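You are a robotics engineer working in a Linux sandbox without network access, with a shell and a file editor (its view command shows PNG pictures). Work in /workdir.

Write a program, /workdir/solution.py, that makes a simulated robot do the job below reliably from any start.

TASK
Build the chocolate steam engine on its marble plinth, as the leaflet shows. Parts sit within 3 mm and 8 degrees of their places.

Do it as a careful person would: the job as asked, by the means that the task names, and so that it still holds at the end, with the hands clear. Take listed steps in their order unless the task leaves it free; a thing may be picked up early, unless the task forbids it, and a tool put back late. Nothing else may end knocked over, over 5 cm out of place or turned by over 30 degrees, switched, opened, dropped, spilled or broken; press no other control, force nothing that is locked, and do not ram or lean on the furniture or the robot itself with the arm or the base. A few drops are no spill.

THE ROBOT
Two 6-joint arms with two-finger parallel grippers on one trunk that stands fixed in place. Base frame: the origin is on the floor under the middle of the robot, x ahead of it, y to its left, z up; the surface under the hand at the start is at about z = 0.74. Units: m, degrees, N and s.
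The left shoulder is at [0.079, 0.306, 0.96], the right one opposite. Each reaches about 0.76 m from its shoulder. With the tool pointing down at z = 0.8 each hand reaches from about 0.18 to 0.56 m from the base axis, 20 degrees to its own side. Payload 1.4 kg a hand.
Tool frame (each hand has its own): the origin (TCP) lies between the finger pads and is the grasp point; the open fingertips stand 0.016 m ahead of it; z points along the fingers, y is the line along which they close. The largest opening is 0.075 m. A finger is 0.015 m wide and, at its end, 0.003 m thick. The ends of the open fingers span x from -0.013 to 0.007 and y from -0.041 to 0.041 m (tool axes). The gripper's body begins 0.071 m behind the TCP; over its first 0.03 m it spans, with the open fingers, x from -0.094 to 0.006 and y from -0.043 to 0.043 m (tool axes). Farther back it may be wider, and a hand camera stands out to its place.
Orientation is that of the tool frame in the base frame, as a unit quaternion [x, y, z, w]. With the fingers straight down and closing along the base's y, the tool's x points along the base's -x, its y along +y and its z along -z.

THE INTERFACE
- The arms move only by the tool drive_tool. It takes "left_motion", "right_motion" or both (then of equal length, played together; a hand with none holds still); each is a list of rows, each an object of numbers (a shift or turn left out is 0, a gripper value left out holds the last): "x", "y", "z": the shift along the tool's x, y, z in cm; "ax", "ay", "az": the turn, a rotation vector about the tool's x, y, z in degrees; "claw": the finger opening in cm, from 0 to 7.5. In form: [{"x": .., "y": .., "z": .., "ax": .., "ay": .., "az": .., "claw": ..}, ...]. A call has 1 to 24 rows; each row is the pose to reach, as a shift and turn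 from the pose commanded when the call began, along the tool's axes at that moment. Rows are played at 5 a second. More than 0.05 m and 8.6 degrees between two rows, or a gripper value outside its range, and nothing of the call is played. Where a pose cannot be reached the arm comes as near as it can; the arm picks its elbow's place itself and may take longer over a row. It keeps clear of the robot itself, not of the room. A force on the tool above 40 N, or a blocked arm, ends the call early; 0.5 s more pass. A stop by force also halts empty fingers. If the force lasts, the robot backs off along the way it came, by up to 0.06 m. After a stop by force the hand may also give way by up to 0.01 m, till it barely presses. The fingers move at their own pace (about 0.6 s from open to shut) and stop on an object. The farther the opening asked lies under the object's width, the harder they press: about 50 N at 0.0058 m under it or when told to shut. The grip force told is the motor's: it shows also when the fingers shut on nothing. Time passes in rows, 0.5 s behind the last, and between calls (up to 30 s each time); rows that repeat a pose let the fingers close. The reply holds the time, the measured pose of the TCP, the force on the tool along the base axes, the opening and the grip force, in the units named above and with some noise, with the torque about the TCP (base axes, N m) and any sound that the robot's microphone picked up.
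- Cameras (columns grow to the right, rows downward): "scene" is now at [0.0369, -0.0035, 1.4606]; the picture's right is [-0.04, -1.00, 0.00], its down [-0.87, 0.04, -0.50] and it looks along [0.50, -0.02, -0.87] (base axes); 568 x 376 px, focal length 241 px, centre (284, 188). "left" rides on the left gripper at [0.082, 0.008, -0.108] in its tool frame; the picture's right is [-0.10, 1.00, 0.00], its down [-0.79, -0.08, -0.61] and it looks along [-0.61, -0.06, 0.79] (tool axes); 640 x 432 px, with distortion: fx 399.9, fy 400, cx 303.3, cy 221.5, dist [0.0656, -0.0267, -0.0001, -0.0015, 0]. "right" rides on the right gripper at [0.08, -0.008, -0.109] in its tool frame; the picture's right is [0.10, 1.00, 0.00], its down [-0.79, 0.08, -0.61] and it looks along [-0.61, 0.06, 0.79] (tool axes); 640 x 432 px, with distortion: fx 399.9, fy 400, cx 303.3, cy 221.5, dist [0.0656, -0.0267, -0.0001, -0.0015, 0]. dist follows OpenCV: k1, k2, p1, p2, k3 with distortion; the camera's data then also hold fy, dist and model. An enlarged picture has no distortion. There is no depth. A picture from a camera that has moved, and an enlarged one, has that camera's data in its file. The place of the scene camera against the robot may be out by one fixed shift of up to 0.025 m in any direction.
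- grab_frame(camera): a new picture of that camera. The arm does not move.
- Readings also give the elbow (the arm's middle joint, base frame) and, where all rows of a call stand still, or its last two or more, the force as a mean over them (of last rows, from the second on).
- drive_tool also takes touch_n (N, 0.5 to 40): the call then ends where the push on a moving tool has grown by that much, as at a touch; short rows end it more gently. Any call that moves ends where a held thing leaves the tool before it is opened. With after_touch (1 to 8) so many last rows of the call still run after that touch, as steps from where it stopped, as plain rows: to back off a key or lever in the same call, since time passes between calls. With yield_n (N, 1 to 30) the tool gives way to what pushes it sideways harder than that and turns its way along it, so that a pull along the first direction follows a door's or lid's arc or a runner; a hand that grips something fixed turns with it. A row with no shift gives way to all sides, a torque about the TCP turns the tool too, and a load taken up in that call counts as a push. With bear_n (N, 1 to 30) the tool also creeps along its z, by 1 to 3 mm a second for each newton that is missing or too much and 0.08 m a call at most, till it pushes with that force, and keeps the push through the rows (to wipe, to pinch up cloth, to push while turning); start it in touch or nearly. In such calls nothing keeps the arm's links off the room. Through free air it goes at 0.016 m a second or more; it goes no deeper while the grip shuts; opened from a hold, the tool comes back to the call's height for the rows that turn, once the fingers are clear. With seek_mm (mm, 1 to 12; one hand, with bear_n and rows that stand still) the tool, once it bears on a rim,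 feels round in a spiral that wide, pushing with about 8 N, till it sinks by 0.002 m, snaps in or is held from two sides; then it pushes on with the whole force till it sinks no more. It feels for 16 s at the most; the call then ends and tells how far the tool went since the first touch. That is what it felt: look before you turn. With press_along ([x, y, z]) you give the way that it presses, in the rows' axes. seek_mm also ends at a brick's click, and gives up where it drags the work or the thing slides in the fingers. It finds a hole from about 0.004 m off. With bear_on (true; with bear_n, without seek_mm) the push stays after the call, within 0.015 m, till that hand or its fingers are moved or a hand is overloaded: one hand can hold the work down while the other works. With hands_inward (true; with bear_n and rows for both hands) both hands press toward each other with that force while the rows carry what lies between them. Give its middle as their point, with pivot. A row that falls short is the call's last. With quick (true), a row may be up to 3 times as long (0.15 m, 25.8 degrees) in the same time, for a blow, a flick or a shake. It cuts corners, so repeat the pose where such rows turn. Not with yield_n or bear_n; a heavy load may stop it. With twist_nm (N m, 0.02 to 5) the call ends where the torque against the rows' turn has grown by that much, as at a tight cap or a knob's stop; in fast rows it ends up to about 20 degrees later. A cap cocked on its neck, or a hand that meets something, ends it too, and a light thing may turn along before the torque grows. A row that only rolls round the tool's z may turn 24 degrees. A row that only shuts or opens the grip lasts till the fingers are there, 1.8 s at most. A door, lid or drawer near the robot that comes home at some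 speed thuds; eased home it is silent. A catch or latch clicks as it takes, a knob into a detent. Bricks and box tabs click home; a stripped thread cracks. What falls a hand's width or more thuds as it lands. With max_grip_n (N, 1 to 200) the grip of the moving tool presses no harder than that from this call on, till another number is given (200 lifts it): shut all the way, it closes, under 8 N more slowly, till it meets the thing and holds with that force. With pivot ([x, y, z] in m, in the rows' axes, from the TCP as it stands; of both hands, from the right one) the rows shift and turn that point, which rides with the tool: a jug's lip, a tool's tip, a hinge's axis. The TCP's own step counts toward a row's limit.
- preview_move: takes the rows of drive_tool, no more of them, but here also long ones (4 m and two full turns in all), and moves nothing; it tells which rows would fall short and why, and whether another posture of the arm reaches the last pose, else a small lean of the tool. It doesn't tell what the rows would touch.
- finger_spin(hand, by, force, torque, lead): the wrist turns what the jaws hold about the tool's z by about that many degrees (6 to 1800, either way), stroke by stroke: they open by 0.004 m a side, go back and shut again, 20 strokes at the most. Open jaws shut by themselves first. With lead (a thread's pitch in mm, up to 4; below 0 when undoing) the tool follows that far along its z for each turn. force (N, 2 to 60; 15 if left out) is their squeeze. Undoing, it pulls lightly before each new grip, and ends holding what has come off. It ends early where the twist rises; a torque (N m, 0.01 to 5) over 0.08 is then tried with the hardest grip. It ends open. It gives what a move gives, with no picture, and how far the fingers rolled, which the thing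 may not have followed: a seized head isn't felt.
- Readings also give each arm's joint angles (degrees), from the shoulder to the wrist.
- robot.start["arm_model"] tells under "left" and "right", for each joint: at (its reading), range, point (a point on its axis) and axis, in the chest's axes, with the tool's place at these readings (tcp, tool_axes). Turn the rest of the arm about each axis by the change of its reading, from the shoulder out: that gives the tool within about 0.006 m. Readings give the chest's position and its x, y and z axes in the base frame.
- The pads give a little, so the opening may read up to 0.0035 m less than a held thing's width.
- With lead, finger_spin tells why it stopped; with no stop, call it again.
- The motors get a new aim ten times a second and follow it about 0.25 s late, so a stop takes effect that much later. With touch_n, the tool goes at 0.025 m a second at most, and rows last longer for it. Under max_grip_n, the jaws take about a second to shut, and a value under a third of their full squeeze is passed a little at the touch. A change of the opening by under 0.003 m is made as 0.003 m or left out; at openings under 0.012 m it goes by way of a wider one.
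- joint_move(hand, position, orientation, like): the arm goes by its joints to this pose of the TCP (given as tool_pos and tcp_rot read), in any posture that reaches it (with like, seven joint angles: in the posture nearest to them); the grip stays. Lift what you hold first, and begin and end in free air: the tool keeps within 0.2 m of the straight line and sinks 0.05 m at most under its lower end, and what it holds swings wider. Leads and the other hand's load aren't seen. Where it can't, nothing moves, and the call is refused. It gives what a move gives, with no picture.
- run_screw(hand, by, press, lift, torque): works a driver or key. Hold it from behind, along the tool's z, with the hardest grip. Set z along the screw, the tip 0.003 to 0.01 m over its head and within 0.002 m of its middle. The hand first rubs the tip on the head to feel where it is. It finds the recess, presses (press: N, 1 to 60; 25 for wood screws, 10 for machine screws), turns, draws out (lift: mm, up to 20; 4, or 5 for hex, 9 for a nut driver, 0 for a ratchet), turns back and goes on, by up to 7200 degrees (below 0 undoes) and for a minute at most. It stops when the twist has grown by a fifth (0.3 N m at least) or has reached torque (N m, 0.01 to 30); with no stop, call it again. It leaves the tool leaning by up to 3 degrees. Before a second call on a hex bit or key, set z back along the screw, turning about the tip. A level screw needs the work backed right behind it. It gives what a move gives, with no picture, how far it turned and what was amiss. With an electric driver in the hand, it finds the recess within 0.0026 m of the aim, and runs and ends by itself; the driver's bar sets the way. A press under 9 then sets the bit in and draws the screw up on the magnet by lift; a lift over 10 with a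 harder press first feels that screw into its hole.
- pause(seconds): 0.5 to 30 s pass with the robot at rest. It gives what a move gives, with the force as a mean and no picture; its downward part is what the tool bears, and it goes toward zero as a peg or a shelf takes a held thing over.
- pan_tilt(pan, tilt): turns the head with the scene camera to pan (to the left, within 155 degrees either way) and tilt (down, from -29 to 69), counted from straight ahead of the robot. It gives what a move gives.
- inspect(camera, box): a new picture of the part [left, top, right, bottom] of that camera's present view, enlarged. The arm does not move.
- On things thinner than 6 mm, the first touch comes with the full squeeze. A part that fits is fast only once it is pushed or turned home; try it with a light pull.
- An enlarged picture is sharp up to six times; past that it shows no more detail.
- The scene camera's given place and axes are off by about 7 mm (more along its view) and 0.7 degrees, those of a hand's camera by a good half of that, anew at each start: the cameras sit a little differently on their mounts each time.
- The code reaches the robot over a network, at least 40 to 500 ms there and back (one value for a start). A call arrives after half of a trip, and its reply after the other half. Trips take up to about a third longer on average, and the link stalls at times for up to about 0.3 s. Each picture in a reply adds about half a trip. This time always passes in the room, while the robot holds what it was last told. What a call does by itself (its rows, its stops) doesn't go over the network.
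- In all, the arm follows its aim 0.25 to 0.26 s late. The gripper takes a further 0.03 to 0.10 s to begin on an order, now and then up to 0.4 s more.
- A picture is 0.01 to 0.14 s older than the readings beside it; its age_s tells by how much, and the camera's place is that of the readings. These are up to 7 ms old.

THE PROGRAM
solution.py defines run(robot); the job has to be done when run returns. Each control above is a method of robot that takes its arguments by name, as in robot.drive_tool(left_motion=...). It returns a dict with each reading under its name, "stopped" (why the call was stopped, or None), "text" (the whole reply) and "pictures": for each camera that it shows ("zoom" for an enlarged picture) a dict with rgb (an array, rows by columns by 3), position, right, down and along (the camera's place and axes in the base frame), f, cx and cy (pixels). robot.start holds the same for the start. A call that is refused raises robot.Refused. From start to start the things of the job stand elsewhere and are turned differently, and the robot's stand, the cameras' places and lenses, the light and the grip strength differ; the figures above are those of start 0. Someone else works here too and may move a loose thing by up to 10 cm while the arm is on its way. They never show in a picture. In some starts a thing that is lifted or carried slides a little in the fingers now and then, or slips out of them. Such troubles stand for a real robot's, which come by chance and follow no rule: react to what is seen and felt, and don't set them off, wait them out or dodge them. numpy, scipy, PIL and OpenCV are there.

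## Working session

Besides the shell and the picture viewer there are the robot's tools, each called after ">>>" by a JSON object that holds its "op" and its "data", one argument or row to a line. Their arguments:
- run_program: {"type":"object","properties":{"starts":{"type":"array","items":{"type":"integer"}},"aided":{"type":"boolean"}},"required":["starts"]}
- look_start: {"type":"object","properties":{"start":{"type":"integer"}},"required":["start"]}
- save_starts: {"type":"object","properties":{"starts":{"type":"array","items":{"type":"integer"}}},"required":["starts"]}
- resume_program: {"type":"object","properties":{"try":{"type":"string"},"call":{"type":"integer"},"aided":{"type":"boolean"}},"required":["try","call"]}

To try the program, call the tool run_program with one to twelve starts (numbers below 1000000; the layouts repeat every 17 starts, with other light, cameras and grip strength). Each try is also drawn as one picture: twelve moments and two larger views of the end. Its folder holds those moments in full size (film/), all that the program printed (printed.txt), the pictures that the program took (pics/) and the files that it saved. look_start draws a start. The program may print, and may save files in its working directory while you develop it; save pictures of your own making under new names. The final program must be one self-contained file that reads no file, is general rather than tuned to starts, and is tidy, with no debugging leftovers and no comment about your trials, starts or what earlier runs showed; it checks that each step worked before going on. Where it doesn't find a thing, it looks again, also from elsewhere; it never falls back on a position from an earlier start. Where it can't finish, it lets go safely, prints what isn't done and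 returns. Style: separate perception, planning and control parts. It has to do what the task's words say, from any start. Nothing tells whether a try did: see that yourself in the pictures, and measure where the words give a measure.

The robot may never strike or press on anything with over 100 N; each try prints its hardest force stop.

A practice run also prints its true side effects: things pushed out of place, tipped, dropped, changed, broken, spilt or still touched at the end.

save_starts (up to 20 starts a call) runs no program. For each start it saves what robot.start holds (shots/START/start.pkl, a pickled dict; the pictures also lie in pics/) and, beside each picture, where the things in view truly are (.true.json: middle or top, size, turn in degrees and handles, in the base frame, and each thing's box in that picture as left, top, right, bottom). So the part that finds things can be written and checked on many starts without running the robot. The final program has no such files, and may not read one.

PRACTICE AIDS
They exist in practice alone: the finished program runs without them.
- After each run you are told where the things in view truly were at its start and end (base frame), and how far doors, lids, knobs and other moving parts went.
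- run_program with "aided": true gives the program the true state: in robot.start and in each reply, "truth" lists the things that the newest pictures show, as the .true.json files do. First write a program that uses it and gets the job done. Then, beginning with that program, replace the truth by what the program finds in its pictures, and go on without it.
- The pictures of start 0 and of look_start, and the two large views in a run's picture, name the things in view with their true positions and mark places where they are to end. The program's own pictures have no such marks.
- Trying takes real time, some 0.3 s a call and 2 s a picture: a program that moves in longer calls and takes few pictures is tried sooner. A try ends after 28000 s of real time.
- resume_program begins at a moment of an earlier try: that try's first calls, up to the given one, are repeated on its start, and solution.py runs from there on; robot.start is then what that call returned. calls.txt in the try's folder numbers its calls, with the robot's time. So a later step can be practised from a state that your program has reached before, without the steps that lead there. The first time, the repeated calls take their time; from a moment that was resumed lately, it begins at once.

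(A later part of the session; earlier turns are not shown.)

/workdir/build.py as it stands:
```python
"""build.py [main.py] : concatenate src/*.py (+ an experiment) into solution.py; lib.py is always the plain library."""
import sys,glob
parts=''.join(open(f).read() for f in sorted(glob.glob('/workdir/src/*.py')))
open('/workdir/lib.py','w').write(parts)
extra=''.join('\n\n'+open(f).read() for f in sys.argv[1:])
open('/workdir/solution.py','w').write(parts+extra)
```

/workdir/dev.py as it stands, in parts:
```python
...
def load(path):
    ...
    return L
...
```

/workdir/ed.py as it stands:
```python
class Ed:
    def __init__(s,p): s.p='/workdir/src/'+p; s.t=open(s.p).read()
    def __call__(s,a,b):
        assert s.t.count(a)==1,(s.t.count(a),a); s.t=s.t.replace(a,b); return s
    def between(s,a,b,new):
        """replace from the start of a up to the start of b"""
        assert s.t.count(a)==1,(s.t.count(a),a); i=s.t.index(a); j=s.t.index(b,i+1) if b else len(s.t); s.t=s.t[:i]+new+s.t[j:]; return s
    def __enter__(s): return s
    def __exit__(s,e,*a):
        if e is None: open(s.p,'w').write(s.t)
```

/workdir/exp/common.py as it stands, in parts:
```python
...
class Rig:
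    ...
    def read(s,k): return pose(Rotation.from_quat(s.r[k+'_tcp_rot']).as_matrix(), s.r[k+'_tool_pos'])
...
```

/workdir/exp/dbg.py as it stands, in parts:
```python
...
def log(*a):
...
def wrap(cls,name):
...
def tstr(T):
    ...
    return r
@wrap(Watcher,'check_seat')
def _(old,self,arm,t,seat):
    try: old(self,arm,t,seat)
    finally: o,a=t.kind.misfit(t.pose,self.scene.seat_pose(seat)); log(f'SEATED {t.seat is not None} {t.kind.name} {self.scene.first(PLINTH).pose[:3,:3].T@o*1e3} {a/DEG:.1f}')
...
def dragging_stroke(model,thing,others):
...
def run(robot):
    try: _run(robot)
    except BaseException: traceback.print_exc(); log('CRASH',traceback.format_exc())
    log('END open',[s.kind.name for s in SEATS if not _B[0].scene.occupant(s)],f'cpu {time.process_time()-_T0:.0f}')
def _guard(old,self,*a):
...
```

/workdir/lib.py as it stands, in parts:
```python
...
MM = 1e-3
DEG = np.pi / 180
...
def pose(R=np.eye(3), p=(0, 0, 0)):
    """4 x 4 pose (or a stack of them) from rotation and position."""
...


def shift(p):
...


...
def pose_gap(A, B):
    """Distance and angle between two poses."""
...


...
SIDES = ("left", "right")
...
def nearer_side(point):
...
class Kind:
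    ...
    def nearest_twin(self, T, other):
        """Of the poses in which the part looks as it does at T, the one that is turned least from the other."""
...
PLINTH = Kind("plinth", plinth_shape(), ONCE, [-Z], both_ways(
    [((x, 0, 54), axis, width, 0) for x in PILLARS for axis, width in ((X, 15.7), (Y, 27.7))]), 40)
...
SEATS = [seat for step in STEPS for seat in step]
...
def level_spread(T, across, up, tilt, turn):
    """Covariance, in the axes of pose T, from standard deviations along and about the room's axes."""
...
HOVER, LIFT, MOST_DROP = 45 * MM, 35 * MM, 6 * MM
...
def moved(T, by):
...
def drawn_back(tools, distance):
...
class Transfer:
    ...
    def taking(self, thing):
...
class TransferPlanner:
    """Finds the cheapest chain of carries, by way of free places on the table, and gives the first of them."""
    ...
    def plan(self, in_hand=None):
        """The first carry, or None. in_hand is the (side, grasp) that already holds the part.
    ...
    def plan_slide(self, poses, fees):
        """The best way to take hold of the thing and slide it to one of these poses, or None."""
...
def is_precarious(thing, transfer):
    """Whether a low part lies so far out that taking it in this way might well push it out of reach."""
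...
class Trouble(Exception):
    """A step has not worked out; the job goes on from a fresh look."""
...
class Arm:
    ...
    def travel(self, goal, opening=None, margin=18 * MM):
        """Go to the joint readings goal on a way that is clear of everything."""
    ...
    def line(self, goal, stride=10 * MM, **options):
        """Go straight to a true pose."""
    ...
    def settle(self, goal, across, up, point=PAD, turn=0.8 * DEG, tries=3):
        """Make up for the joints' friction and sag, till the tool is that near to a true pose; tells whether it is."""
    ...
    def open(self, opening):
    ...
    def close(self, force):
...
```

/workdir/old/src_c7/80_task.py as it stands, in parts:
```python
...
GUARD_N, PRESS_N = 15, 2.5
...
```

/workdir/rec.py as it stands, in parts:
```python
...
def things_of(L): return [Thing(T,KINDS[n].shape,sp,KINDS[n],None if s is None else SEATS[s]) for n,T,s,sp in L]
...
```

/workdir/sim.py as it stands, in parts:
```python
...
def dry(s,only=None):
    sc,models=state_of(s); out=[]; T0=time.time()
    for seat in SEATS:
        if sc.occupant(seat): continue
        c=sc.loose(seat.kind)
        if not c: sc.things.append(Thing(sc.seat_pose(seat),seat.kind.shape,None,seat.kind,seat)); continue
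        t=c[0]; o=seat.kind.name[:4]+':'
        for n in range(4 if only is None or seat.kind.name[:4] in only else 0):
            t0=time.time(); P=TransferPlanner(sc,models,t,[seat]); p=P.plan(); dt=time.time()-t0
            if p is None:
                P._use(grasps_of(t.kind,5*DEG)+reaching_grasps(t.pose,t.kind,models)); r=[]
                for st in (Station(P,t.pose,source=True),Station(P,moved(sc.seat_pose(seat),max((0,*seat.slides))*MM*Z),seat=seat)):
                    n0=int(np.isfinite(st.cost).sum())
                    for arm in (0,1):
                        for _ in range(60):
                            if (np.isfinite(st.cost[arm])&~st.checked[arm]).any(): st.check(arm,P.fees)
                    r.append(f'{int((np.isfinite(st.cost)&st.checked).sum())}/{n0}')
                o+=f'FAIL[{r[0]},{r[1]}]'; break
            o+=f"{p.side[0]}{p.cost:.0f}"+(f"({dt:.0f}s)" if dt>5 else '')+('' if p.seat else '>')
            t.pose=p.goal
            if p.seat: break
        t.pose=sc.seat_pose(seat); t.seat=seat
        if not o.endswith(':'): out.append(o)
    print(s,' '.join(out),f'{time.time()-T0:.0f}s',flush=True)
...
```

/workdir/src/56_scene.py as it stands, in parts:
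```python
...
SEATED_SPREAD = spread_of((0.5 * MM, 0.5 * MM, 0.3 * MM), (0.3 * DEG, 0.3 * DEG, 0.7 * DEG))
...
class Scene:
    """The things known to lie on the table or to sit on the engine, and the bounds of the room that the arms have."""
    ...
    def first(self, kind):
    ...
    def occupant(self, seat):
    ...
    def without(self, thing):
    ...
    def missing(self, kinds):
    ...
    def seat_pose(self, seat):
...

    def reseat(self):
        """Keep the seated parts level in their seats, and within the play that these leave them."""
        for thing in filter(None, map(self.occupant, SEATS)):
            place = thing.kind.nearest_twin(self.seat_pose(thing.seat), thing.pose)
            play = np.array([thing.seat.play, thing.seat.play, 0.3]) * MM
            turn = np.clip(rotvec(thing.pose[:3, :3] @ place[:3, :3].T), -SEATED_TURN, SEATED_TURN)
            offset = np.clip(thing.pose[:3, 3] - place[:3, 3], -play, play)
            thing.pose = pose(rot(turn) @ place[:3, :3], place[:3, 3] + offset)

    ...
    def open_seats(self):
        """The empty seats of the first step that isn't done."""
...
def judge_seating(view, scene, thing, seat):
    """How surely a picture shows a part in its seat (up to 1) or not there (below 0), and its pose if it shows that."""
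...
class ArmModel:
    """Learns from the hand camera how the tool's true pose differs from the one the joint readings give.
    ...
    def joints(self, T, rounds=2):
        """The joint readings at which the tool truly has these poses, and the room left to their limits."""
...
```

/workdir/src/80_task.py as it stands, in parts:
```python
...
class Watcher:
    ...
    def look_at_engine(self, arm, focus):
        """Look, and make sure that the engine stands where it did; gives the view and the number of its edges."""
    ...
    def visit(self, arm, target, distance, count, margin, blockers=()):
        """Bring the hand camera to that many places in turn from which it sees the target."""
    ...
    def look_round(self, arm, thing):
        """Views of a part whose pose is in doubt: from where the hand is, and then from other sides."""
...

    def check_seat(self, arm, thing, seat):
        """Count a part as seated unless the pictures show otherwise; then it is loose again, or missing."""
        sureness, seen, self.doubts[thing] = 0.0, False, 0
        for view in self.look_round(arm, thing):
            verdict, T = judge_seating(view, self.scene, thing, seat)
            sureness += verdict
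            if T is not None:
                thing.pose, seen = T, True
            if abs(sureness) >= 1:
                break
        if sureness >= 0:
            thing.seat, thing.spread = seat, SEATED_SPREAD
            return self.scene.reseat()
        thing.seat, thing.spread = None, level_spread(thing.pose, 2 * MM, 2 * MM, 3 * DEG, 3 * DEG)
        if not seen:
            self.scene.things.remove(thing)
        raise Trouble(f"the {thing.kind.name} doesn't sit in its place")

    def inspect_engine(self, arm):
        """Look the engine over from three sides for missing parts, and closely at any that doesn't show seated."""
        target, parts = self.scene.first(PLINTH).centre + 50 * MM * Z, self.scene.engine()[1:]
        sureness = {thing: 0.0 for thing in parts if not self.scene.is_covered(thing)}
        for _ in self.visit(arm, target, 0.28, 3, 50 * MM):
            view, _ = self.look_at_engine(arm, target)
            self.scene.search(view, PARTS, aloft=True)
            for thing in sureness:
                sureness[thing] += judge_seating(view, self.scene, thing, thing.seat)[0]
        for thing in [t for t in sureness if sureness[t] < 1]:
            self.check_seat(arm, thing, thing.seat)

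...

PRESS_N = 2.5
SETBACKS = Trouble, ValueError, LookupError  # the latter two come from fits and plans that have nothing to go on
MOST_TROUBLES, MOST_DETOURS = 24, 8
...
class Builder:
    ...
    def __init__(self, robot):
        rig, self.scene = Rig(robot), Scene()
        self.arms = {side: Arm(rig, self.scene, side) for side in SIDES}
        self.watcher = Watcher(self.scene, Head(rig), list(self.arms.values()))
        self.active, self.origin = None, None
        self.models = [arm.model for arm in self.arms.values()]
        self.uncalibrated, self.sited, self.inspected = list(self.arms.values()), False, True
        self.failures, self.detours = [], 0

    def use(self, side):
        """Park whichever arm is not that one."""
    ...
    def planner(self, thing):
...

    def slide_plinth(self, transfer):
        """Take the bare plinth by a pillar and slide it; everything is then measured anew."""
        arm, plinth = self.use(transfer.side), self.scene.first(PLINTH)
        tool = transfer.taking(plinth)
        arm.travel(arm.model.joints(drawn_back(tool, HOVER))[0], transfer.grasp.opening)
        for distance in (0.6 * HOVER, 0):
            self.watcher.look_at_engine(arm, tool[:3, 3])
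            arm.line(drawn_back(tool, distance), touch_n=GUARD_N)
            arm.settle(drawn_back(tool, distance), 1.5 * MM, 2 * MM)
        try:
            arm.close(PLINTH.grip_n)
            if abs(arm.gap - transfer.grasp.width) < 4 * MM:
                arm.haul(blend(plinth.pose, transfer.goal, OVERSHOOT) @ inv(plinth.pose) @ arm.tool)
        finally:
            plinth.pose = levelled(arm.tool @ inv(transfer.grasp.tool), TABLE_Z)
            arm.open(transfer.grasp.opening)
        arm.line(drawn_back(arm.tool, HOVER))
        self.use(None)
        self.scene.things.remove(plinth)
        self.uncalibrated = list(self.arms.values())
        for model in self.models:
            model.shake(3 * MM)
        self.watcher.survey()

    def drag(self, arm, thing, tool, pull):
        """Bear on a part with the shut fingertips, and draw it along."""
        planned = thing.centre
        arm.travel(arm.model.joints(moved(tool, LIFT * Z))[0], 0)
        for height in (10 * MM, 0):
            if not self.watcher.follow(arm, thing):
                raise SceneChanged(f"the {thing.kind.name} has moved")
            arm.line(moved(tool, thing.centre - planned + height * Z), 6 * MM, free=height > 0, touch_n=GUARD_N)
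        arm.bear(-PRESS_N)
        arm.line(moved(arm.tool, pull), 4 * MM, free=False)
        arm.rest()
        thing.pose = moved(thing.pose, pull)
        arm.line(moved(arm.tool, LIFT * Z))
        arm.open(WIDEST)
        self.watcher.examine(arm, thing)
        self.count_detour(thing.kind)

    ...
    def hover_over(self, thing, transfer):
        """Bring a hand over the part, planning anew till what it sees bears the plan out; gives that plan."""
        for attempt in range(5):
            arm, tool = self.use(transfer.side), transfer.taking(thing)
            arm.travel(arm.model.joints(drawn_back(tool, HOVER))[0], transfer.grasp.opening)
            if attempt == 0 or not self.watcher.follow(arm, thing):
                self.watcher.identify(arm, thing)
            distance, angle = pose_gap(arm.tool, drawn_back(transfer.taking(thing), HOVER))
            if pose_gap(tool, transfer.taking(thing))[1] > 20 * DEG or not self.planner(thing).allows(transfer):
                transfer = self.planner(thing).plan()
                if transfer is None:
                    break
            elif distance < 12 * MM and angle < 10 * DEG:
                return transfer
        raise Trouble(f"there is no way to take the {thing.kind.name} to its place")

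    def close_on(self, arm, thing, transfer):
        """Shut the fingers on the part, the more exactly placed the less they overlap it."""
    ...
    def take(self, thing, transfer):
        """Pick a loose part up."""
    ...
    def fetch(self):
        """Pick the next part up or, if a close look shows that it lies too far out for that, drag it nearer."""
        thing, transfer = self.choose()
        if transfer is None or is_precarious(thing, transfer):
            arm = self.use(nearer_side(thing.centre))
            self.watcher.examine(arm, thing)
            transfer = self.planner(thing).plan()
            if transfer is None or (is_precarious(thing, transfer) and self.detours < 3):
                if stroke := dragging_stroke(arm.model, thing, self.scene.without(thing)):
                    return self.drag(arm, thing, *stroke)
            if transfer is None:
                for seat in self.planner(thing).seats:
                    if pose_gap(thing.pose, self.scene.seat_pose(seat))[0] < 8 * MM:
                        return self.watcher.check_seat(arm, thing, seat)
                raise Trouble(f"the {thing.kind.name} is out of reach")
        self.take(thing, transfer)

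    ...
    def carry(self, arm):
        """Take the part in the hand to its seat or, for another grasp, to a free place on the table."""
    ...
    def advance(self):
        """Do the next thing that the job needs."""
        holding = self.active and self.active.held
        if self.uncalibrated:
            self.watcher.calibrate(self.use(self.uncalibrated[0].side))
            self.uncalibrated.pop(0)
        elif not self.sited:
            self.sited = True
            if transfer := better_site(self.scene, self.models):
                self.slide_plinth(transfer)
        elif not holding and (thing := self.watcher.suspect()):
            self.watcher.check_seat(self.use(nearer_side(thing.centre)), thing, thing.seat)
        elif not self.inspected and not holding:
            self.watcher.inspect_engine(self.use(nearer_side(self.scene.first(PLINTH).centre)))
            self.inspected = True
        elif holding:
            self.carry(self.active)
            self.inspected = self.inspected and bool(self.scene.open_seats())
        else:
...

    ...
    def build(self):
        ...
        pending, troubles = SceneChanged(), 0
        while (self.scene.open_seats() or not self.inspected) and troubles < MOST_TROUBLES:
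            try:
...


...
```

```bash
cd /workdir && cat > tmp/e.py <<'EOF'
exec(open('/workdir/ed.py').read())
with Ed('56_scene.py') as R:
    R('''    def reseat(self):''','''    def true_place(self, seat):
        """Where a seat would be if no part under it had used any of its play."""
        carrier = self.first(seat.carrier)
        under = carrier.kind.nearest_twin(self.true_place(carrier.seat), carrier.pose) if carrier.seat else carrier.pose
        return under @ shift(np.array(seat.place) * MM)

    def drift(self, thing):
        """The level shift by which a seated part is aside from its true place."""
        return (thing.pose - self.true_place(thing.seat))[:3, 3] * (1, 1, 0)

    def aside(self, thing):
        """How far a seated part is aside from its place, on the plinth or on its own carrier, whichever is more."""
        return max(np.linalg.norm(self.drift(thing)), np.linalg.norm((thing.pose - self.seat_pose(thing.seat))[:2, 3]))

    def reseat(self):''')
with Ed('80_task.py') as R:
    R.between('''    def check_seat(self''','''    def inspect_engine''','''    def sits(self, arm, thing, seat):
        """Count a part as seated unless the pictures show otherwise; then it is loose again, or missing."""
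        sureness, seen, self.doubts[thing] = 0.0, False, 0
        for view in self.look_round(arm, thing):
            verdict, T = judge_seating(view, self.scene, thing, seat)
            sureness += verdict
            if T is not None:
                thing.pose, seen = T, True
            if abs(sureness) >= 1:
                break
        if sureness >= 0:
            thing.seat, thing.spread = seat, SEATED_SPREAD
            self.scene.reseat()
        else:
            thing.seat, thing.spread = None, level_spread(thing.pose, 2 * MM, 2 * MM, 3 * DEG, 3 * DEG)
            if not seen:
                self.scene.things.remove(thing)
        return sureness >= 0

    def check_seat(self, arm, thing, seat):
        if not self.sits(arm, thing, seat):
            raise Trouble(f"the {thing.kind.name} doesn't sit in its place")

''')
    R('''PRESS_N = 2.5
''','''PRESS_N, MOST_ASIDE = 2.5, 2.3 * MM
''')
    R('''        self.failures, self.detours = [], 0
''','''        self.failures, self.detours, self.straightened = [], 0, []
''')
    R.between('''    def slide_plinth(self''','''        try:
            arm.close(PLINTH''','''    def reach_for(self, thing, transfer):
        """Bring the open fingers round the plinth or a part that sits on it; gives the arm."""
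        arm = self.use(transfer.side)
        arm.travel(arm.model.joints(drawn_back(transfer.taking(thing), HOVER))[0], transfer.grasp.opening)
        for distance in (0.6 * HOVER, 0.25 * HOVER, 0):
            self.watcher.look_at_engine(arm, transfer.taking(thing)[:3, 3])
            goal = drawn_back(transfer.taking(thing), distance)
            arm.line(goal, 6 * MM, touch_n=GUARD_N)
            arm.settle(goal, 1.2 * MM, 2 * MM)
        return arm

    def slide_plinth(self, transfer):
        """Take the bare plinth by a pillar and slide it; everything is then measured anew."""
        plinth = self.scene.first(PLINTH)
        arm = self.reach_for(plinth, transfer)
''')
    R('''    def drag(self, arm''','''    def crooked_part(self):
        """A seated part that the play in the engine has left too far aside, if there is one."""
        seated = filter(None, map(self.scene.occupant, SEATS))
        return next((t for t in seated if self.scene.aside(t) > MOST_ASIDE and self.straightened.count(t) < 2), None)

    def straighten(self, thing):
        """If a second look bears it out and there is room, take hold of such a part and shift it to its true place."""
        self.straightened.append(thing)
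        arm = self.active or self.use(nearer_side(thing.centre))
        for _ in self.watcher.visit(arm, thing.centre, 0.23, 1, 45 * MM, self.scene.without(thing)):
            self.watcher.look_at_engine(arm, thing.centre)
        if self.scene.aside(thing) < 0.9 * MOST_ASIDE:
            return
        transfer = self.planner(thing).plan_slide([moved(thing.pose, -self.scene.drift(thing))], [0])
        if transfer and transfer.cost < 15:
            arm = self.reach_for(thing, transfer)
            self.close_on(arm, thing, transfer)
            try:
                grip = transfer.grip(thing, arm.tool)
                thing.pose = arm.tool @ grip
                arm.settle(moved(arm.tool, -self.scene.drift(thing)), 0.7 * MM, 3 * MM, grip[:3, 3], 3 * DEG, 2)
                thing.pose = arm.tool @ grip
            finally:
                arm.open(transfer.grasp.opening)
            arm.line(drawn_back(arm.tool, HOVER))
            self.watcher.check_seat(arm, thing, thing.seat)

    def drag(self, arm''')
    R.between('''            transfer = self.planner(thing).plan()
            if transfer is None or (is_prec''','''        self.take(thing, transfer)''','''            planner = self.planner(thing)
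            transfer = planner.plan()
            near = [seat for seat in planner.seats if pose_gap(thing.pose, self.scene.seat_pose(seat))[0] < 8 * MM]
            if transfer is None and near and self.watcher.sits(arm, thing, near[0]):
                return
            if transfer is None or (is_precarious(thing, transfer) and self.detours < 3):
                if stroke := dragging_stroke(arm.model, thing, self.scene.without(thing)):
                    return self.drag(arm, thing, *stroke)
            if transfer is None:
                raise Trouble(f"the {thing.kind.name} is out of reach")
''')
    R('''        elif holding:
            self.carry(self.active)
''','''        elif not holding and (thing := self.crooked_part()):
            self.straighten(thing)
            self.inspected = bool(self.scene.open_seats())
        elif holding:
            self.carry(self.active)
''')
    R('''        while (self.scene.open_seats() or not self.inspected) and troubles < MOST_TROUBLES:''','''        while (self.scene.open_seats() or not self.inspected or self.crooked_part()) and troubles < MOST_TROUBLES:''')
t=open('/workdir/exp/dbg.py').read()
t=t.replace("""@wrap(Watcher,'check_seat')
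def _(old,self,arm,t,seat):
    try: old(self,arm,t,seat)""","""@wrap(Builder,'straighten')
def _(old,self,t):
    P=self.scene.first(PLINTH).pose[:3,:3].T; log('STRAIGHTEN',t.kind.name,P@self.scene.drift(t)*1e3,round(self.scene.aside(t)*1e3,1)); old(self,t); log('STRAIGHTENED',t.kind.name,P@self.scene.drift(t)*1e3,round(self.scene.aside(t)*1e3,1))
@wrap(TransferPlanner,'plan_slide')
def _(old,self,*a): p=old(self,*a); log('SLIDE',self.kind.name,p and f'{p.side} cost {p.cost:.1f} w{p.grasp.width*1e3:.0f} {tstr(p.taking(self.thing))}'); return p
@wrap(Watcher,'sits')
def _(old,self,arm,t,seat):
    try: return old(self,arm,t,seat)""")
t=t.replace("""    log('END open',""","""    sc=_B[0].scene; log('DRIFTS',*[f'{t.kind.name[:3]} {sc.aside(t)*1e3:.1f}' for t in filter(None,map(sc.occupant,SEATS))])
    log('END open',""")
open('/workdir/exp/dbg.py','w').write(t)
EOF
python3 tmp/e.py && python3 build.py && cat > tmp/t.py <<'EOF'
from rec import *
import glob,os
for d in sorted(glob.glob('/workdir/runs/02[89]_*'))[int(os.environ['K'])::2]:
    S=[pickle.load(open(f,'rb')) for f in sorted(glob.glob(d+'/state*.pkl'))]
    S=[s for s in S if sum(t[2] is not None for t in s['things'])>=13]
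    if not S: continue
    for s in (S[0],S[-1]):
        sc=Scene(); sc.things=things_of(s['things']); models=[]
        for side in SIDES:
            m=ArmModel(side); a=s['arms'][side]; m.state,m.covariance,m.mount,m.last_q=a[:4]; models.append(m)
        out=''
        for seat in SEATS[4:] if s is S[0] else SEATS[11:]:
            t=sc.occupant(seat)
            if not t: continue
            p=TransferPlanner(sc,models,t,[]).plan_slide([moved(t.pose,-sc.drift(t))],[0])
            out+=f' {t.kind.name[:3]} {sc.aside(t)*1e3:.1f}:'+(f'{p.cost:.0f}' if p else '-')
        print(os.path.basename(d)[2:].replace('start',''),out,flush=True)
EOF
for K in 0 1; do K=$K timeout 570 python3 -c "exec(open('tmp/t.py').read())" > tmp/o$K 2>&1 & done; wait; cat tmp/o0 tmp/o1
```

```text
8_18  boi 0.5:4 bun 1.2:1 cab 0.6:0 lam 0.7:- fun 0.9:0 ste 1.0:1 san 1.0:1 tru 1.1:6 tru 1.9:7
8_18  tru 1.7:7 tru 1.8:- roo 0.7:1
8_40  boi 1.3:4 bun 1.3:- cab 0.6:2 lam 1.3:3 fun 1.1:0 ste 1.2:5 san 1.0:1 tru 1.7:- tru 1.4:17
8_40  tru 1.6:- tru 1.4:- roo 1.1:3
8_45  boi 0.8:3 bun 1.5:1 cab 0.6:0 lam 0.4:2 fun 0.7:0 ste 1.3:1 san 0.7:1 tru 1.2:5 tru 2.2:10
8_45  tru 1.4:8 tru 2.1:12 roo 0.7:1
8_54  boi 1.1:4 bun 1.4:2 cab 0.6:0 lam 0.7:5 fun 2.4:0 ste 1.5:1 san 1.7:1 tru 1.9:9 tru 1.3:6
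8_54  tru 0.9:- tru 0.9:10 roo 0.4:1
9_19  boi 1.3:4 bun 1.3:2 cab 1.2:0 lam 0.8:2 fun 1.5:0 ste 1.4:2 san 0.9:1 tru 1.9:8 tru 2.7:-
9_19  tru 2.2:7 tru 2.0:- roo 1.0:1
9_25  boi 2.1:4 bun 2.5:2 cab 1.6:0 lam 2.5:4 fun 3.0:0 ste 1.6:1 san 1.5:1 tru 2.2:8 tru 2.6:7
9_25  tru 3.2:10 tru 3.0:18 roo 0.7:1
9_47  boi 1.1:4 bun 1.3:1 cab 0.7:0 lam 1.3:7 fun 0.6:0 ste 1.0:1 san 1.1:1 tru 1.0:7 tru 1.0:9
9_47  tru 1.0:- tru 0.9:13 roo 1.7:1
9_50  boi 1.5:3 bun 1.8:2 cab 0.9:0 lam 1.3:- fun 1.4:2 ste 0.8:2 san 1.6:2 tru 1.5:7 tru 1.5:7
9_50  tru 1.5:10 tru 1.9:10 roo 0.8:2
8_21  boi 1.3:6 bun 1.0:- cab 1.0:3 lam 0.7:4 fun 0.9:2 ste 0.6:7 san 1.1:5 tru 1.6:13 tru 0.6:19
8_21  tru 1.4:14 tru 0.8:- roo 0.6:3
8_43  boi 1.3:4 bun 0.6:1 cab 1.4:0 lam 1.2:5 fun 2.6:0 ste 2.4:1 san 2.5:1 tru 1.4:7 tru 1.4:6
8_43  tru 1.5:14 tru 1.6:10 roo 1.3:1
8_46  boi 0.7:3 bun 1.8:1 cab 0.7:0 lam 1.8:2 fun 0.9:0 ste 1.2:1 san 0.7:1 tru 3.0:6 tru 1.2:8
8_46  tru 3.2:8 tru 1.4:8 roo 2.8:1
9_24  boi 1.1:4 bun 0.8:- cab 0.4:2 lam 0.6:2 fun 1.6:0 ste 1.7:6 san 2.2:1 tru 2.9:- tru 0.6:-
9_24  tru 3.0:- tru 0.3:- roo 1.2:2
9_34  boi 0.9:3 bun 1.3:3 cab 1.6:0 lam 0.4:2 fun 1.5:1 ste 0.9:2 san 0.6:1 tru 2.3:10 tru 3.1:-
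9_34  tru 2.8:10 tru 2.7:- roo 0.6:1
9_49  boi 1.7:3 bun 1.1:1 cab 1.4:1 lam 1.3:3 fun 1.5:1 ste 1.2:2 san 1.9:2 tru 2.4:- tru 2.5:10
9_49  tru 2.5:- tru 2.2:13 roo 2.4:2
```

```bash
cd /workdir && ls && wc -l src/*.py && cat src/60_grasping.py
```

```text
L.sh
S.sh
adjust.py
brief.sh
build.py
colfit.py
dev.py
dimfit.py
dims.json
dry.sh
ed.py
exp
finger.json
grid.py
lib.py
models0.py
mont.py
old
pics
rec.py
runs
shots
show.py
sim.py
solution.py
src
start0
tmp
    89 src/10_geometry.py
    68 src/20_kinematics.py
   164 src/30_solids.py
   288 src/40_catalogue.py
   189 src/50_pictures.py
   188 src/52_fitting.py
   221 src/54_finding.py
   342 src/56_scene.py
   376 src/60_grasping.py
    99 src/62_paths.py
    72 src/64_sliding.py
   269 src/70_control.py
   592 src/80_task.py
  2957 total


# ======================================================================================
# Planning: grasps, and chains of them from where a part lies to its seat
# ======================================================================================

HOVER, LIFT, MOST_DROP = 45 * MM, 35 * MM, 6 * MM
SPARE_TO_TAKE, SPARE_TO_LEAVE = 10 * MM, 5 * MM
WIDEST, PAD = 75 * MM, 8 * MM * Z
PAD_DEPTHS = (13, 0.6), (9, 0.2), (4, 0.0), (-2, 0.0)  # where the pads press, in mm ahead of the TCP, and the cost
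REGRASP_COST, FAILURE_COST, BLIND_COST = 4.0, 3.0, 3.5
TO_CAMERA = nominal_mount("left")[:3, 3] * (1, 0, 1)
LINE_OF_SIGHT = np.column_stack([np.linspace(0.2, 0.85, 14)[:, None] * TO_CAMERA, np.zeros(14)])


def clearance(poses, balls, bodies, far, table=True):
    """For each pose, the least distance (at most far) of the balls that ride on it from the bodies and the table."""
    points = apply(poses, balls[:, :3])
    room = np.minimum(points[..., 2] - TABLE_Z - balls[:, 3] if table else np.full(points.shape[:-1], far), far)
    limit = np.broadcast_to(far + balls[:, 3], room.shape).ravel()
    flat = points.reshape(-1, 3)
    low, high = flat.min(0) - limit.max(), flat.max(0) + limit.max()
    for body in bodies:
        corners = body.corners
        if (corners.max(0) > low).all() and (corners.min(0) < high).all():
            distance = body.shape.distance(apply(inv(body.pose), flat), limit)
            room = np.minimum(room, distance.reshape(room.shape) - balls[:, 3])
    return room.min(-1)


def part_balls(shape):
    points = shape.surface_points(max(5 * MM, shape.radius / 9))
    return np.column_stack([points, np.zeros(len(points))])


def way_out(tools):
    """The direction in which open fingers come to a part and leave it."""
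    return unit(Z - tools[..., :3, 2])


def moved(T, by):
    return shift(by) @ T


def drawn_back(tools, distance):
    return moved(tools, distance * way_out(tools))


@dataclass(eq=False)
class Grasp:
    """The tool's pose in the part's frame; risk is the cost of its coming off if that pose is missed.

    askew is how the part turns, in the tool frame, as the fingers close.
    """
    tool: np.ndarray
    width: float
    cost: float = 0.0
    risk: float = 0.0
    askew: np.ndarray = field(default_factory=lambda: np.eye(4))
    spare: float = SPARE_TO_TAKE

    @property
    def opening(self):
        return min(self.width + self.spare, WIDEST)


def overlap(shape, point, axis, width, tools):
    """By how much each of these tool poses may be missed before a pad is off the face that it is to press."""
    ways = turns_about(Y, 24)[:, :3, 2].T
    pad = np.array([(x, 0, z) for z, *ends in FINGER[:5, :3] for x in ends]) * MM
    margins = []
    for side in BOTH:
        contact = point + side * axis * width / 2
        apart = {p: np.maximum(p.low - contact, contact - p.high).max(initial=0) for p in shape.pieces}
        pieces = [p for p in apart if apart[p] < min(apart.values()) + 8 * MM]
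        heights = [side * (piece.corners - contact) @ axis for piece in pieces]
        face = np.vstack([piece.corners[height > -0.7 * MM] for piece, height in zip(pieces, heights)])
        margins.append((pad @ ways).max(0) - (apply(inv(tools), face) @ ways).min(1))
    return np.min(margins, (0, 2))


@functools.cache
def grasps_of(kind, step):
    """All ways, step apart, to pinch a part so that only the pads touch it."""
    grasps = []
    for point, axis, width, cost in kind.pinches:
        point, width, across = np.array(point) * MM, width * MM, unit(np.cross(axis, Z if abs(axis[2]) < 0.7 else Y))
        square = np.stack([across, axis, np.cross(across, axis)], 1)
        around = rot(np.arange(0, 2 * np.pi - 1e-6, step)[:, None] * axis) @ square
        for depth, shallow in PAD_DEPTHS:
            tools = pose(around, point) @ shift(np.array([0.3 * (13 - depth) - 1, 0, -depth]) * MM)
            tools = tools[clearance(tools, hand_balls(width), [Body(np.eye(4), kind.shape)], 1 * MM, False) > -0.8 * MM]
            if len(tools):
                risks = 3 * np.maximum(1 - overlap(kind.shape, point, axis, width, tools) / (12 * MM), 0) ** 2
                grasps += [Grasp(tool, width, cost + shallow, risk) for tool, risk in zip(tools, risks)]
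    return grasps


def heights_above_table(tools, openings):
    """A quick estimate of how high the fingertips, and the hand's body with its camera, are."""
    up, height = tools[..., 2, :3], tools[..., 2, 3] - TABLE_Z
    tips = np.array([(3.5, 0, 15.5), (-6, 0, 13), (-18, 0, 0), (6, 0, 12)]) * MM
    bulk = np.array([(x, s * y, z) for x, y, z in ((-95, 45, -62), (6, 45, -62), (98, 18, -110)) for s in BOTH]) * MM
    return height + (up @ tips.T).min(-1) - np.abs(up[..., 1]) * openings / 2, height + (up @ bulk.T).min(-1)


def stakes(T):
    """How much more a failed grasp counts where the part might be pushed out of reach."""
    out = min(np.linalg.norm((T[:3, 3] - base)[:2]) for base in ARM_BASE.values())
    return np.interp(out, (0.56, 0.68), (1, 6))


def hazard(risks, bulk_heights, room):
    """What may spoil the taking of a part: little overlap, the camera close to the table, the arm at its limits."""
    return risks + 1.5 * np.maximum(1 - bulk_heights / (12 * MM), 0) ** 2 + np.maximum(1 - room / (10 * DEG), 0) ** 2


def reaching_grasps(T, kind, models, most=400):
    """For a part at the edge of reach: the best pinches in fine steps, which may also come at it askew."""
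    grasps = grasps_of(kind, 3 * DEG)
    turns = np.array([(a, 0, b) for a in range(-30, 31, 10) for b in range(-30, 31, 10) if np.hypot(a, b) < 33]) * DEG
    askew, angles = shift(PAD) @ pose(rot(turns)) @ shift(-PAD), np.linalg.norm(turns, axis=1)
    square = T @ kind.symmetries[:, None] @ np.array([g.tool for g in grasps])
    outward = np.max([square[..., :3, 2] @ unit((T[:3, 3] - base) * (1, 1, 0)) for base in ARM_BASE.values()], 0)
    s, g = np.nonzero((square[..., 2, 2] < -0.1) & (outward > 0.3))
    tools = square[s, g, None] @ askew
    widths, costs, risks = np.array([(grasp.width, grasp.cost, grasp.risk) for grasp in grasps]).T[..., None]
    spares, risks = SPARE_TO_TAKE + 0.7 * np.minimum(widths, 40 * MM) * angles, risks + (angles / (25 * DEG)) ** 2
    tips, bulk = heights_above_table(tools, (widths + spares)[g])
    k, a = np.nonzero((tips > 1 * MM) & (bulk > 1 * MM))
    room = np.max([m.joints(tools[k, a], 1)[1] for m in models], 0)
    best = np.full(spares.shape, np.inf)
    np.minimum.at(best, (g[k], a), np.where(room > 2 * DEG, hazard(risks[g[k], a], bulk[k, a], room), np.inf))
    chosen = np.argsort(stakes(T) * best + costs, axis=None)[:min(most, np.isfinite(best).sum())]
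    return [Grasp(grasps[k].tool, grasps[k].width, grasps[k].cost, risks[k, a], askew[a], spares[k, a])
            for k, a in zip(*np.unravel_index(chosen, best.shape))]


def crowding(room, wanted, least):
    return np.where(room > least, ((wanted - room) / (2.5 * MM)) ** 2, np.inf)


class Station:
    """A pose at which the part is taken or left, with the cost of each arm, grasp and symmetry there.

    The costs begin as low estimates; check works out the real ones of those that matter.
    """

    def __init__(self, planner, T, fee=0.0, seat=None, source=False):
        self.planner, self.pose, self.fee, self.seat, self.source = planner, T, fee, seat, source
        self.frames = planner.taking if source else planner.holding
        self.openings = planner.openings if source else planner.widths + SPARE_TO_LEAVE
        self.least_height = -0.5 * MM if source or seat else -MOST_DROP
        self.cost = np.full((len(SIDES), len(self.frames), len(planner.kind.symmetries)), np.inf, np.float32)
        self.checked = np.zeros(self.cost.shape, bool)
        g, s = np.nonzero(self.frames[:, :3, 2] @ (T @ planner.kind.symmetries)[:, 2, :3].T < -0.15)
        high = np.minimum(*heights_above_table(self.tools(g, s), self.openings[g])) > self.least_height - 1 * MM
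        g, s = g[high], s[high]
        tools = self.tools(g, s)
        for arm, model in enumerate(planner.models):
            q, room = inverse(model.side, moved(tools, -model.state[model.SHIFT]))
            fine = (room > -8 * DEG) & (np.abs(q[:, 4]) < 75 * DEG)
            self.cost[arm, g[fine], s[fine]] = 0.9 * self.posture_costs(g, tools, q, room + 8 * DEG)[fine]
        self.best, self.batch = self.cost.min(-1), 12

    def tools(self, g, s):
        return self.pose @ self.planner.kind.symmetries[s] @ self.frames[g]

    def posture_costs(self, g, tools, q, room):
        """Upright hands with room at all joints work best; over a seat the camera should see well what matters."""
        tilt = np.arccos(np.clip(-tools[:, 2, 2], -1, 1))
        cost = (tilt / (45 * DEG)) ** 2 + (q[:, 4] / (55 * DEG)) ** 4 + 2 * np.maximum(1 - room / (15 * DEG), 0) ** 2
        if self.source:
            bulk = heights_above_table(tools, self.openings[g])[1]
            return cost + stakes(self.pose) * hazard(self.planner.risks[g], bulk, room)
        if self.seat:
            low_camera = np.maximum(1 - tools[:, 2, :3] @ unit(TO_CAMERA) / 0.55, 0)
            uncentred = np.cross(tools[:, :3, 1], self.pose[:3, :3] @ self.seat.tight)
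            return cost + 4.5 * low_camera ** 2 + 8 * np.sum(uncentred ** 2, 1)
        return cost

    def check(self, arm, priority):
        """Work out the real costs of the most promising unchecked choices of that arm."""
        order = np.where(self.checked[arm], np.inf, self.cost[arm] + priority[:, None])
        self.batch = min(2 * self.batch, 200)
        chosen = np.argsort(order, axis=None)[:self.batch]
        g, s = np.unravel_index(chosen[np.isfinite(order.ravel()[chosen])], order.shape)
        self.cost[arm, g, s] = np.maximum(self.real_costs(arm, g, self.tools(g, s)), self.cost[arm, g, s])
        self.checked[arm, g, s], self.best = True, self.cost.min(-1)

    def real_costs(self, arm, g, tools):
        """What it costs that arm to come to these tool poses with these grasps, and to go away again."""
        planner, way = self.planner, way_out(tools)
        sweep = np.stack([moved(tools, by) for by in (0 * way, 0.2 * HOVER * way, 0.5 * HOVER * way, HOVER * way,
                                                      0.4 * LIFT * Z, LIFT * Z)])
        q, room = planner.models[arm].joints(sweep[[0, 3, 5]], 1)
        cost = self.posture_costs(g, tools, q[0], room.min(0)) + FAILURE_COST * planner.failures_near(arm, tools) ** 2
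        sight = clearance(tools, LINE_OF_SIGHT, planner.obstacles, 6 * MM, False)
        cost += BLIND_COST * np.minimum(1 - sight / (6 * MM), 1)
        cost[(room.min(0) < 2 * DEG) | (np.abs(q[..., 4]).max(0) > 70 * DEG)] = np.inf
        sizes = np.round(np.column_stack([planner.widths[g], self.openings[g]]), 3)
        for width, opening in np.unique(sizes[np.isfinite(cost)], axis=0):
            these = np.flatnonzero((sizes == (width, opening)).all(1))
            shut, apart = hand_balls(width), hand_balls(opening)
            for poses, balls, bodies, wanted, least in (
                    (sweep[:1], apart, planner.boards, 3 * MM, self.least_height),
                    (sweep[[0, 4, 5]], shut, planner.obstacles, 5 * MM, planner.least_room),
                    (sweep[:4], apart, [Body(self.pose, planner.kind.shape)], 1.5 * MM, -0.6 * MM),
                    (sweep[:4], apart, planner.obstacles, 3 * MM, -2.5 * MM if self.seat else 0)):
                these = these[np.isfinite(cost[these])]
                if len(these):
                    room = clearance(poses[:, these], balls, bodies, wanted, bodies is planner.boards).min(0)
                    cost[these] += crowding(room, wanted, least)
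        return cost

    def choice(self, arm, g):
        """The best symmetry for that arm and grasp."""
        return int(self.cost[arm, g].argmin())


@dataclass(eq=False)
class Transfer:
    """One carry of a part: the arm, its grasp, the tool's pose to take it, and the part's pose where it is left."""
    side: str
    grasp: Grasp
    symmetry: np.ndarray
    goal: np.ndarray
    seat: Seat
    cost: float
    taking_cost: float

    def taking(self, thing):
        return thing.pose @ self.symmetry @ self.grasp.tool @ self.grasp.askew

    def grip(self, thing, tool):
        """The part's pose in the tool frame once the fingers, closing at that pose, have squared and centred it."""
        planned = self.symmetry @ self.grasp.tool
        found = inv(tool) @ thing.pose @ planned
        squared = shift(PAD) @ pose(turn_between(found[:3, 1], Y)) @ shift(-PAD) @ found
        return moved(squared, -squared[1, 3] * Y) @ inv(planned)


class TransferPlanner:
    """Finds the cheapest chain of carries, by way of free places on the table, and gives the first of them."""

    def __init__(self, scene, models, thing, seats, failures=(), favoured=None, regrasps=0):
        self.scene, self.models, self.thing, self.kind, self.seats = scene, models, thing, thing.kind, seats
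        self.boards = [t for t in scene.things if t.kind is BOARD]
        self.obstacles = [t for t in scene.without(thing) if t.kind is not BOARD] + scene.bounds
        self.failures, self.regrasp_cost, self.least_room = failures, REGRASP_COST * (1 + regrasps), -0.3 * MM
        self.arm_fee = np.array([[0.0 if favoured in (None, side) else 0.4] for side in SIDES])
        corners = thing.corners
        self.sunk = max((floor_height(corners, self.boards) - corners[:, 2]).max(), 0) * Z

    def failures_near(self, arm, tools):
        """How often this arm has failed at nearly each of these poses."""
        gaps = [pose_gap(tools, T) for side, T in self.failures if side == SIDES[arm]]
        return sum((distance < 8 * MM) & (angle < 20 * DEG) for distance, angle in gaps)

    def _use(self, grasps):
        self.grasps = grasps
        self.holding = np.array([g.tool for g in grasps])
        self.taking = np.array([g.tool @ g.askew for g in grasps])
        self.widths, self.openings = np.transpose([(g.width, g.opening) for g in grasps])
        self.fees, self.risks = np.transpose([(g.cost, g.risk) for g in grasps])

    def _source(self):
        return Station(self, moved(self.thing.pose, self.sunk), source=True)

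    def _seat_stations(self):
        return [Station(self, moved(self.scene.seat_pose(seat), height * MM * Z), (height / 5) ** 2, seat)
                for seat in self.seats for height in (0, *seat.slides)]

    def _table_stations(self, rests):
        """For each pose of rest and each region of the table, the place with the most room round the part."""
        balls = part_balls(self.kind.shape)
        boards, others = self.boards, self.obstacles
        x, y = np.meshgrid(np.linspace(0.29, 0.62, 12), np.linspace(-0.5, 0.5, 36))
        places = np.stack([x, y, 0 * x + TABLE_Z], -1).reshape(6, 6, 3, 4, 3).swapaxes(1, 2).reshape(18, 24, 3)
        places[..., 2] = floor_height(places, boards)
        stations = []
        for rest in rests:
            poses = moved(rest, places)
            outline = apply(poses, self.kind.shape.centre + 1.3 * (balls[::3, :3] - self.kind.shape.centre))
            flat = (floor_height(outline, boards) == places[..., 2:]).all(-1) & (outline[..., 0].min(-1) > 0.23)
            room = np.zeros(flat.shape)
            room[flat] = clearance(poses[flat], balls[::3], others, 50 * MM, False)
            fees = 2 * (1 - room / (50 * MM)) ** 2 + 0.5 * (places[..., 2] > TABLE_Z) + 2 * (rest[2, 2] < 0.9)
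            fees[room < 15 * MM] = np.inf
            stations += [Station(self, poses[region, k], fees[region, k] + self.regrasp_cost)
                         for region, k in enumerate(fees.argmin(1)) if np.isfinite(fees[region, k])]
        return stations

    def _cheapest(self, start, stations, direct):
        """The cheapest chain by the present costs, as (station, arm, grasp, cost of the rest of the chain by grasp)."""
        best = np.array([station.best for station in stations])
        fees = np.array([station.fee for station in stations])[:, None, None]
        final = np.array([direct or station.seat is not None for station in stations])
        leaving = [np.where(final[:, None, None], best + fees, np.inf)]
        for _ in range(0 if final.all() else 3):
            onward = (best + self.fees + self.risks + leaving[-1].min(0)).min((1, 2), keepdims=True)
            leaving.append(best + fees + np.where(final[:, None, None], 0, onward))
        chain, here, taking = [], None, start + self.arm_fee
        for options in reversed(leaving):
            total = taking + self.fees + options
            k, arm, g = np.unravel_index(total.argmin(), total.shape)
            chain.append((here, stations[k], arm, g, total[k, arm, g], (self.fees + options[k])[arm],
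                          (self.fees + taking)[arm]))
            here, taking = stations[k], best[k] + self.risks
            if final[k]:
                break
        return chain

    def _solve(self, source, start, stations, direct=False, most=np.inf):
        """The first carry of the cheapest chain, which ends at a seat or, if direct, at any of the stations."""
        for _ in range(300):
            chain = self._cheapest(source.best if source else start, stations, direct)
            if not chain[0][4] < most:
                return None
            unchecked = [(station, arm, priority) for origin, goal, arm, g, _, after, before in chain
                         for station, priority in ((origin or source, after), (goal, before))
                         if station and not station.checked[arm, g, station.choice(arm, g)]]
            if not unchecked:
                _, goal, arm, g, cost = chain[0][:5]
                symmetries = self.kind.symmetries
                return Transfer(SIDES[arm], self.grasps[g], symmetries[source.choice(arm, g) if source else 0],
                                goal.pose @ symmetries[goal.choice(arm, g)], goal.seat, float(cost),
                                float(source.best[arm, g]) if source else 0.0)
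            for station, arm, priority in unchecked:
                station.check(arm, priority)
        return None

    def allows(self, transfer):
        """Whether the part, as it lies now, can still be taken as that carry has it."""
        self._use([transfer.grasp])
        tool = moved(transfer.taking(self.thing), self.sunk)
        return self._source().real_costs(SIDES.index(transfer.side), [0], tool[None])[0] < transfer.cost + 1

    def plan(self, in_hand=None):
        """The first carry, or None. in_hand is the (side, grasp) that already holds the part.

        A part in the hand that has no way to a seat is to be left on the table.
        """
        self.least_room = -1.5 * MM if in_hand else -0.3 * MM
        rests = list(self.kind.rests(self.kind.downs, 30 * DEG))
        stages = [(15, [], REGRASP_COST + 2), (15, rests[:1], 12), (5, rests[:1], 40), (15, rests, np.inf)]
        plans = []
        for step, rests, good_enough in stages:
            grasps = grasps_of(self.kind, step * DEG)
            if in_hand:
                grasps = [in_hand[1]] + grasps
            elif good_enough > 12 and stakes(self.thing.pose) > 1:
                grasps = grasps + reaching_grasps(moved(self.thing.pose, self.sunk), self.kind, self.models)
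            self._use(grasps)
            source = None if in_hand else self._source()
            start = np.full((len(SIDES), len(grasps)), np.inf)
            if in_hand:
                start[SIDES.index(in_hand[0]), 0] = 0
            stations = self._seat_stations() + (self._table_stations(np.concatenate(rests)) if rests else [])
            plans += filter(None, [self._solve(source, start, stations)])
            if plans and min(p.cost for p in plans) < good_enough:
                break
        if in_hand and not plans:
            return self._solve(None, start, stations, direct=True)
        return min(plans, key=lambda p: p.cost, default=None)

    def seating_cost(self, most):
        """The cost, but no more than most, of putting the part into its seat with the best of all grasps."""
        self._use(grasps_of(self.kind, 15 * DEG))
        transfer = self._solve(None, np.zeros((len(SIDES), len(self.grasps))), self._seat_stations(), most=most)
        return transfer.cost if transfer else most

    def plan_slide(self, poses, fees):
        """The best way to take hold of the thing and slide it to one of these poses, or None."""
        self._use(grasps_of(self.kind, 15 * DEG))
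        return self._solve(self._source(), None, [Station(self, T, fee) for T, fee in zip(poses, fees)], direct=True)
```

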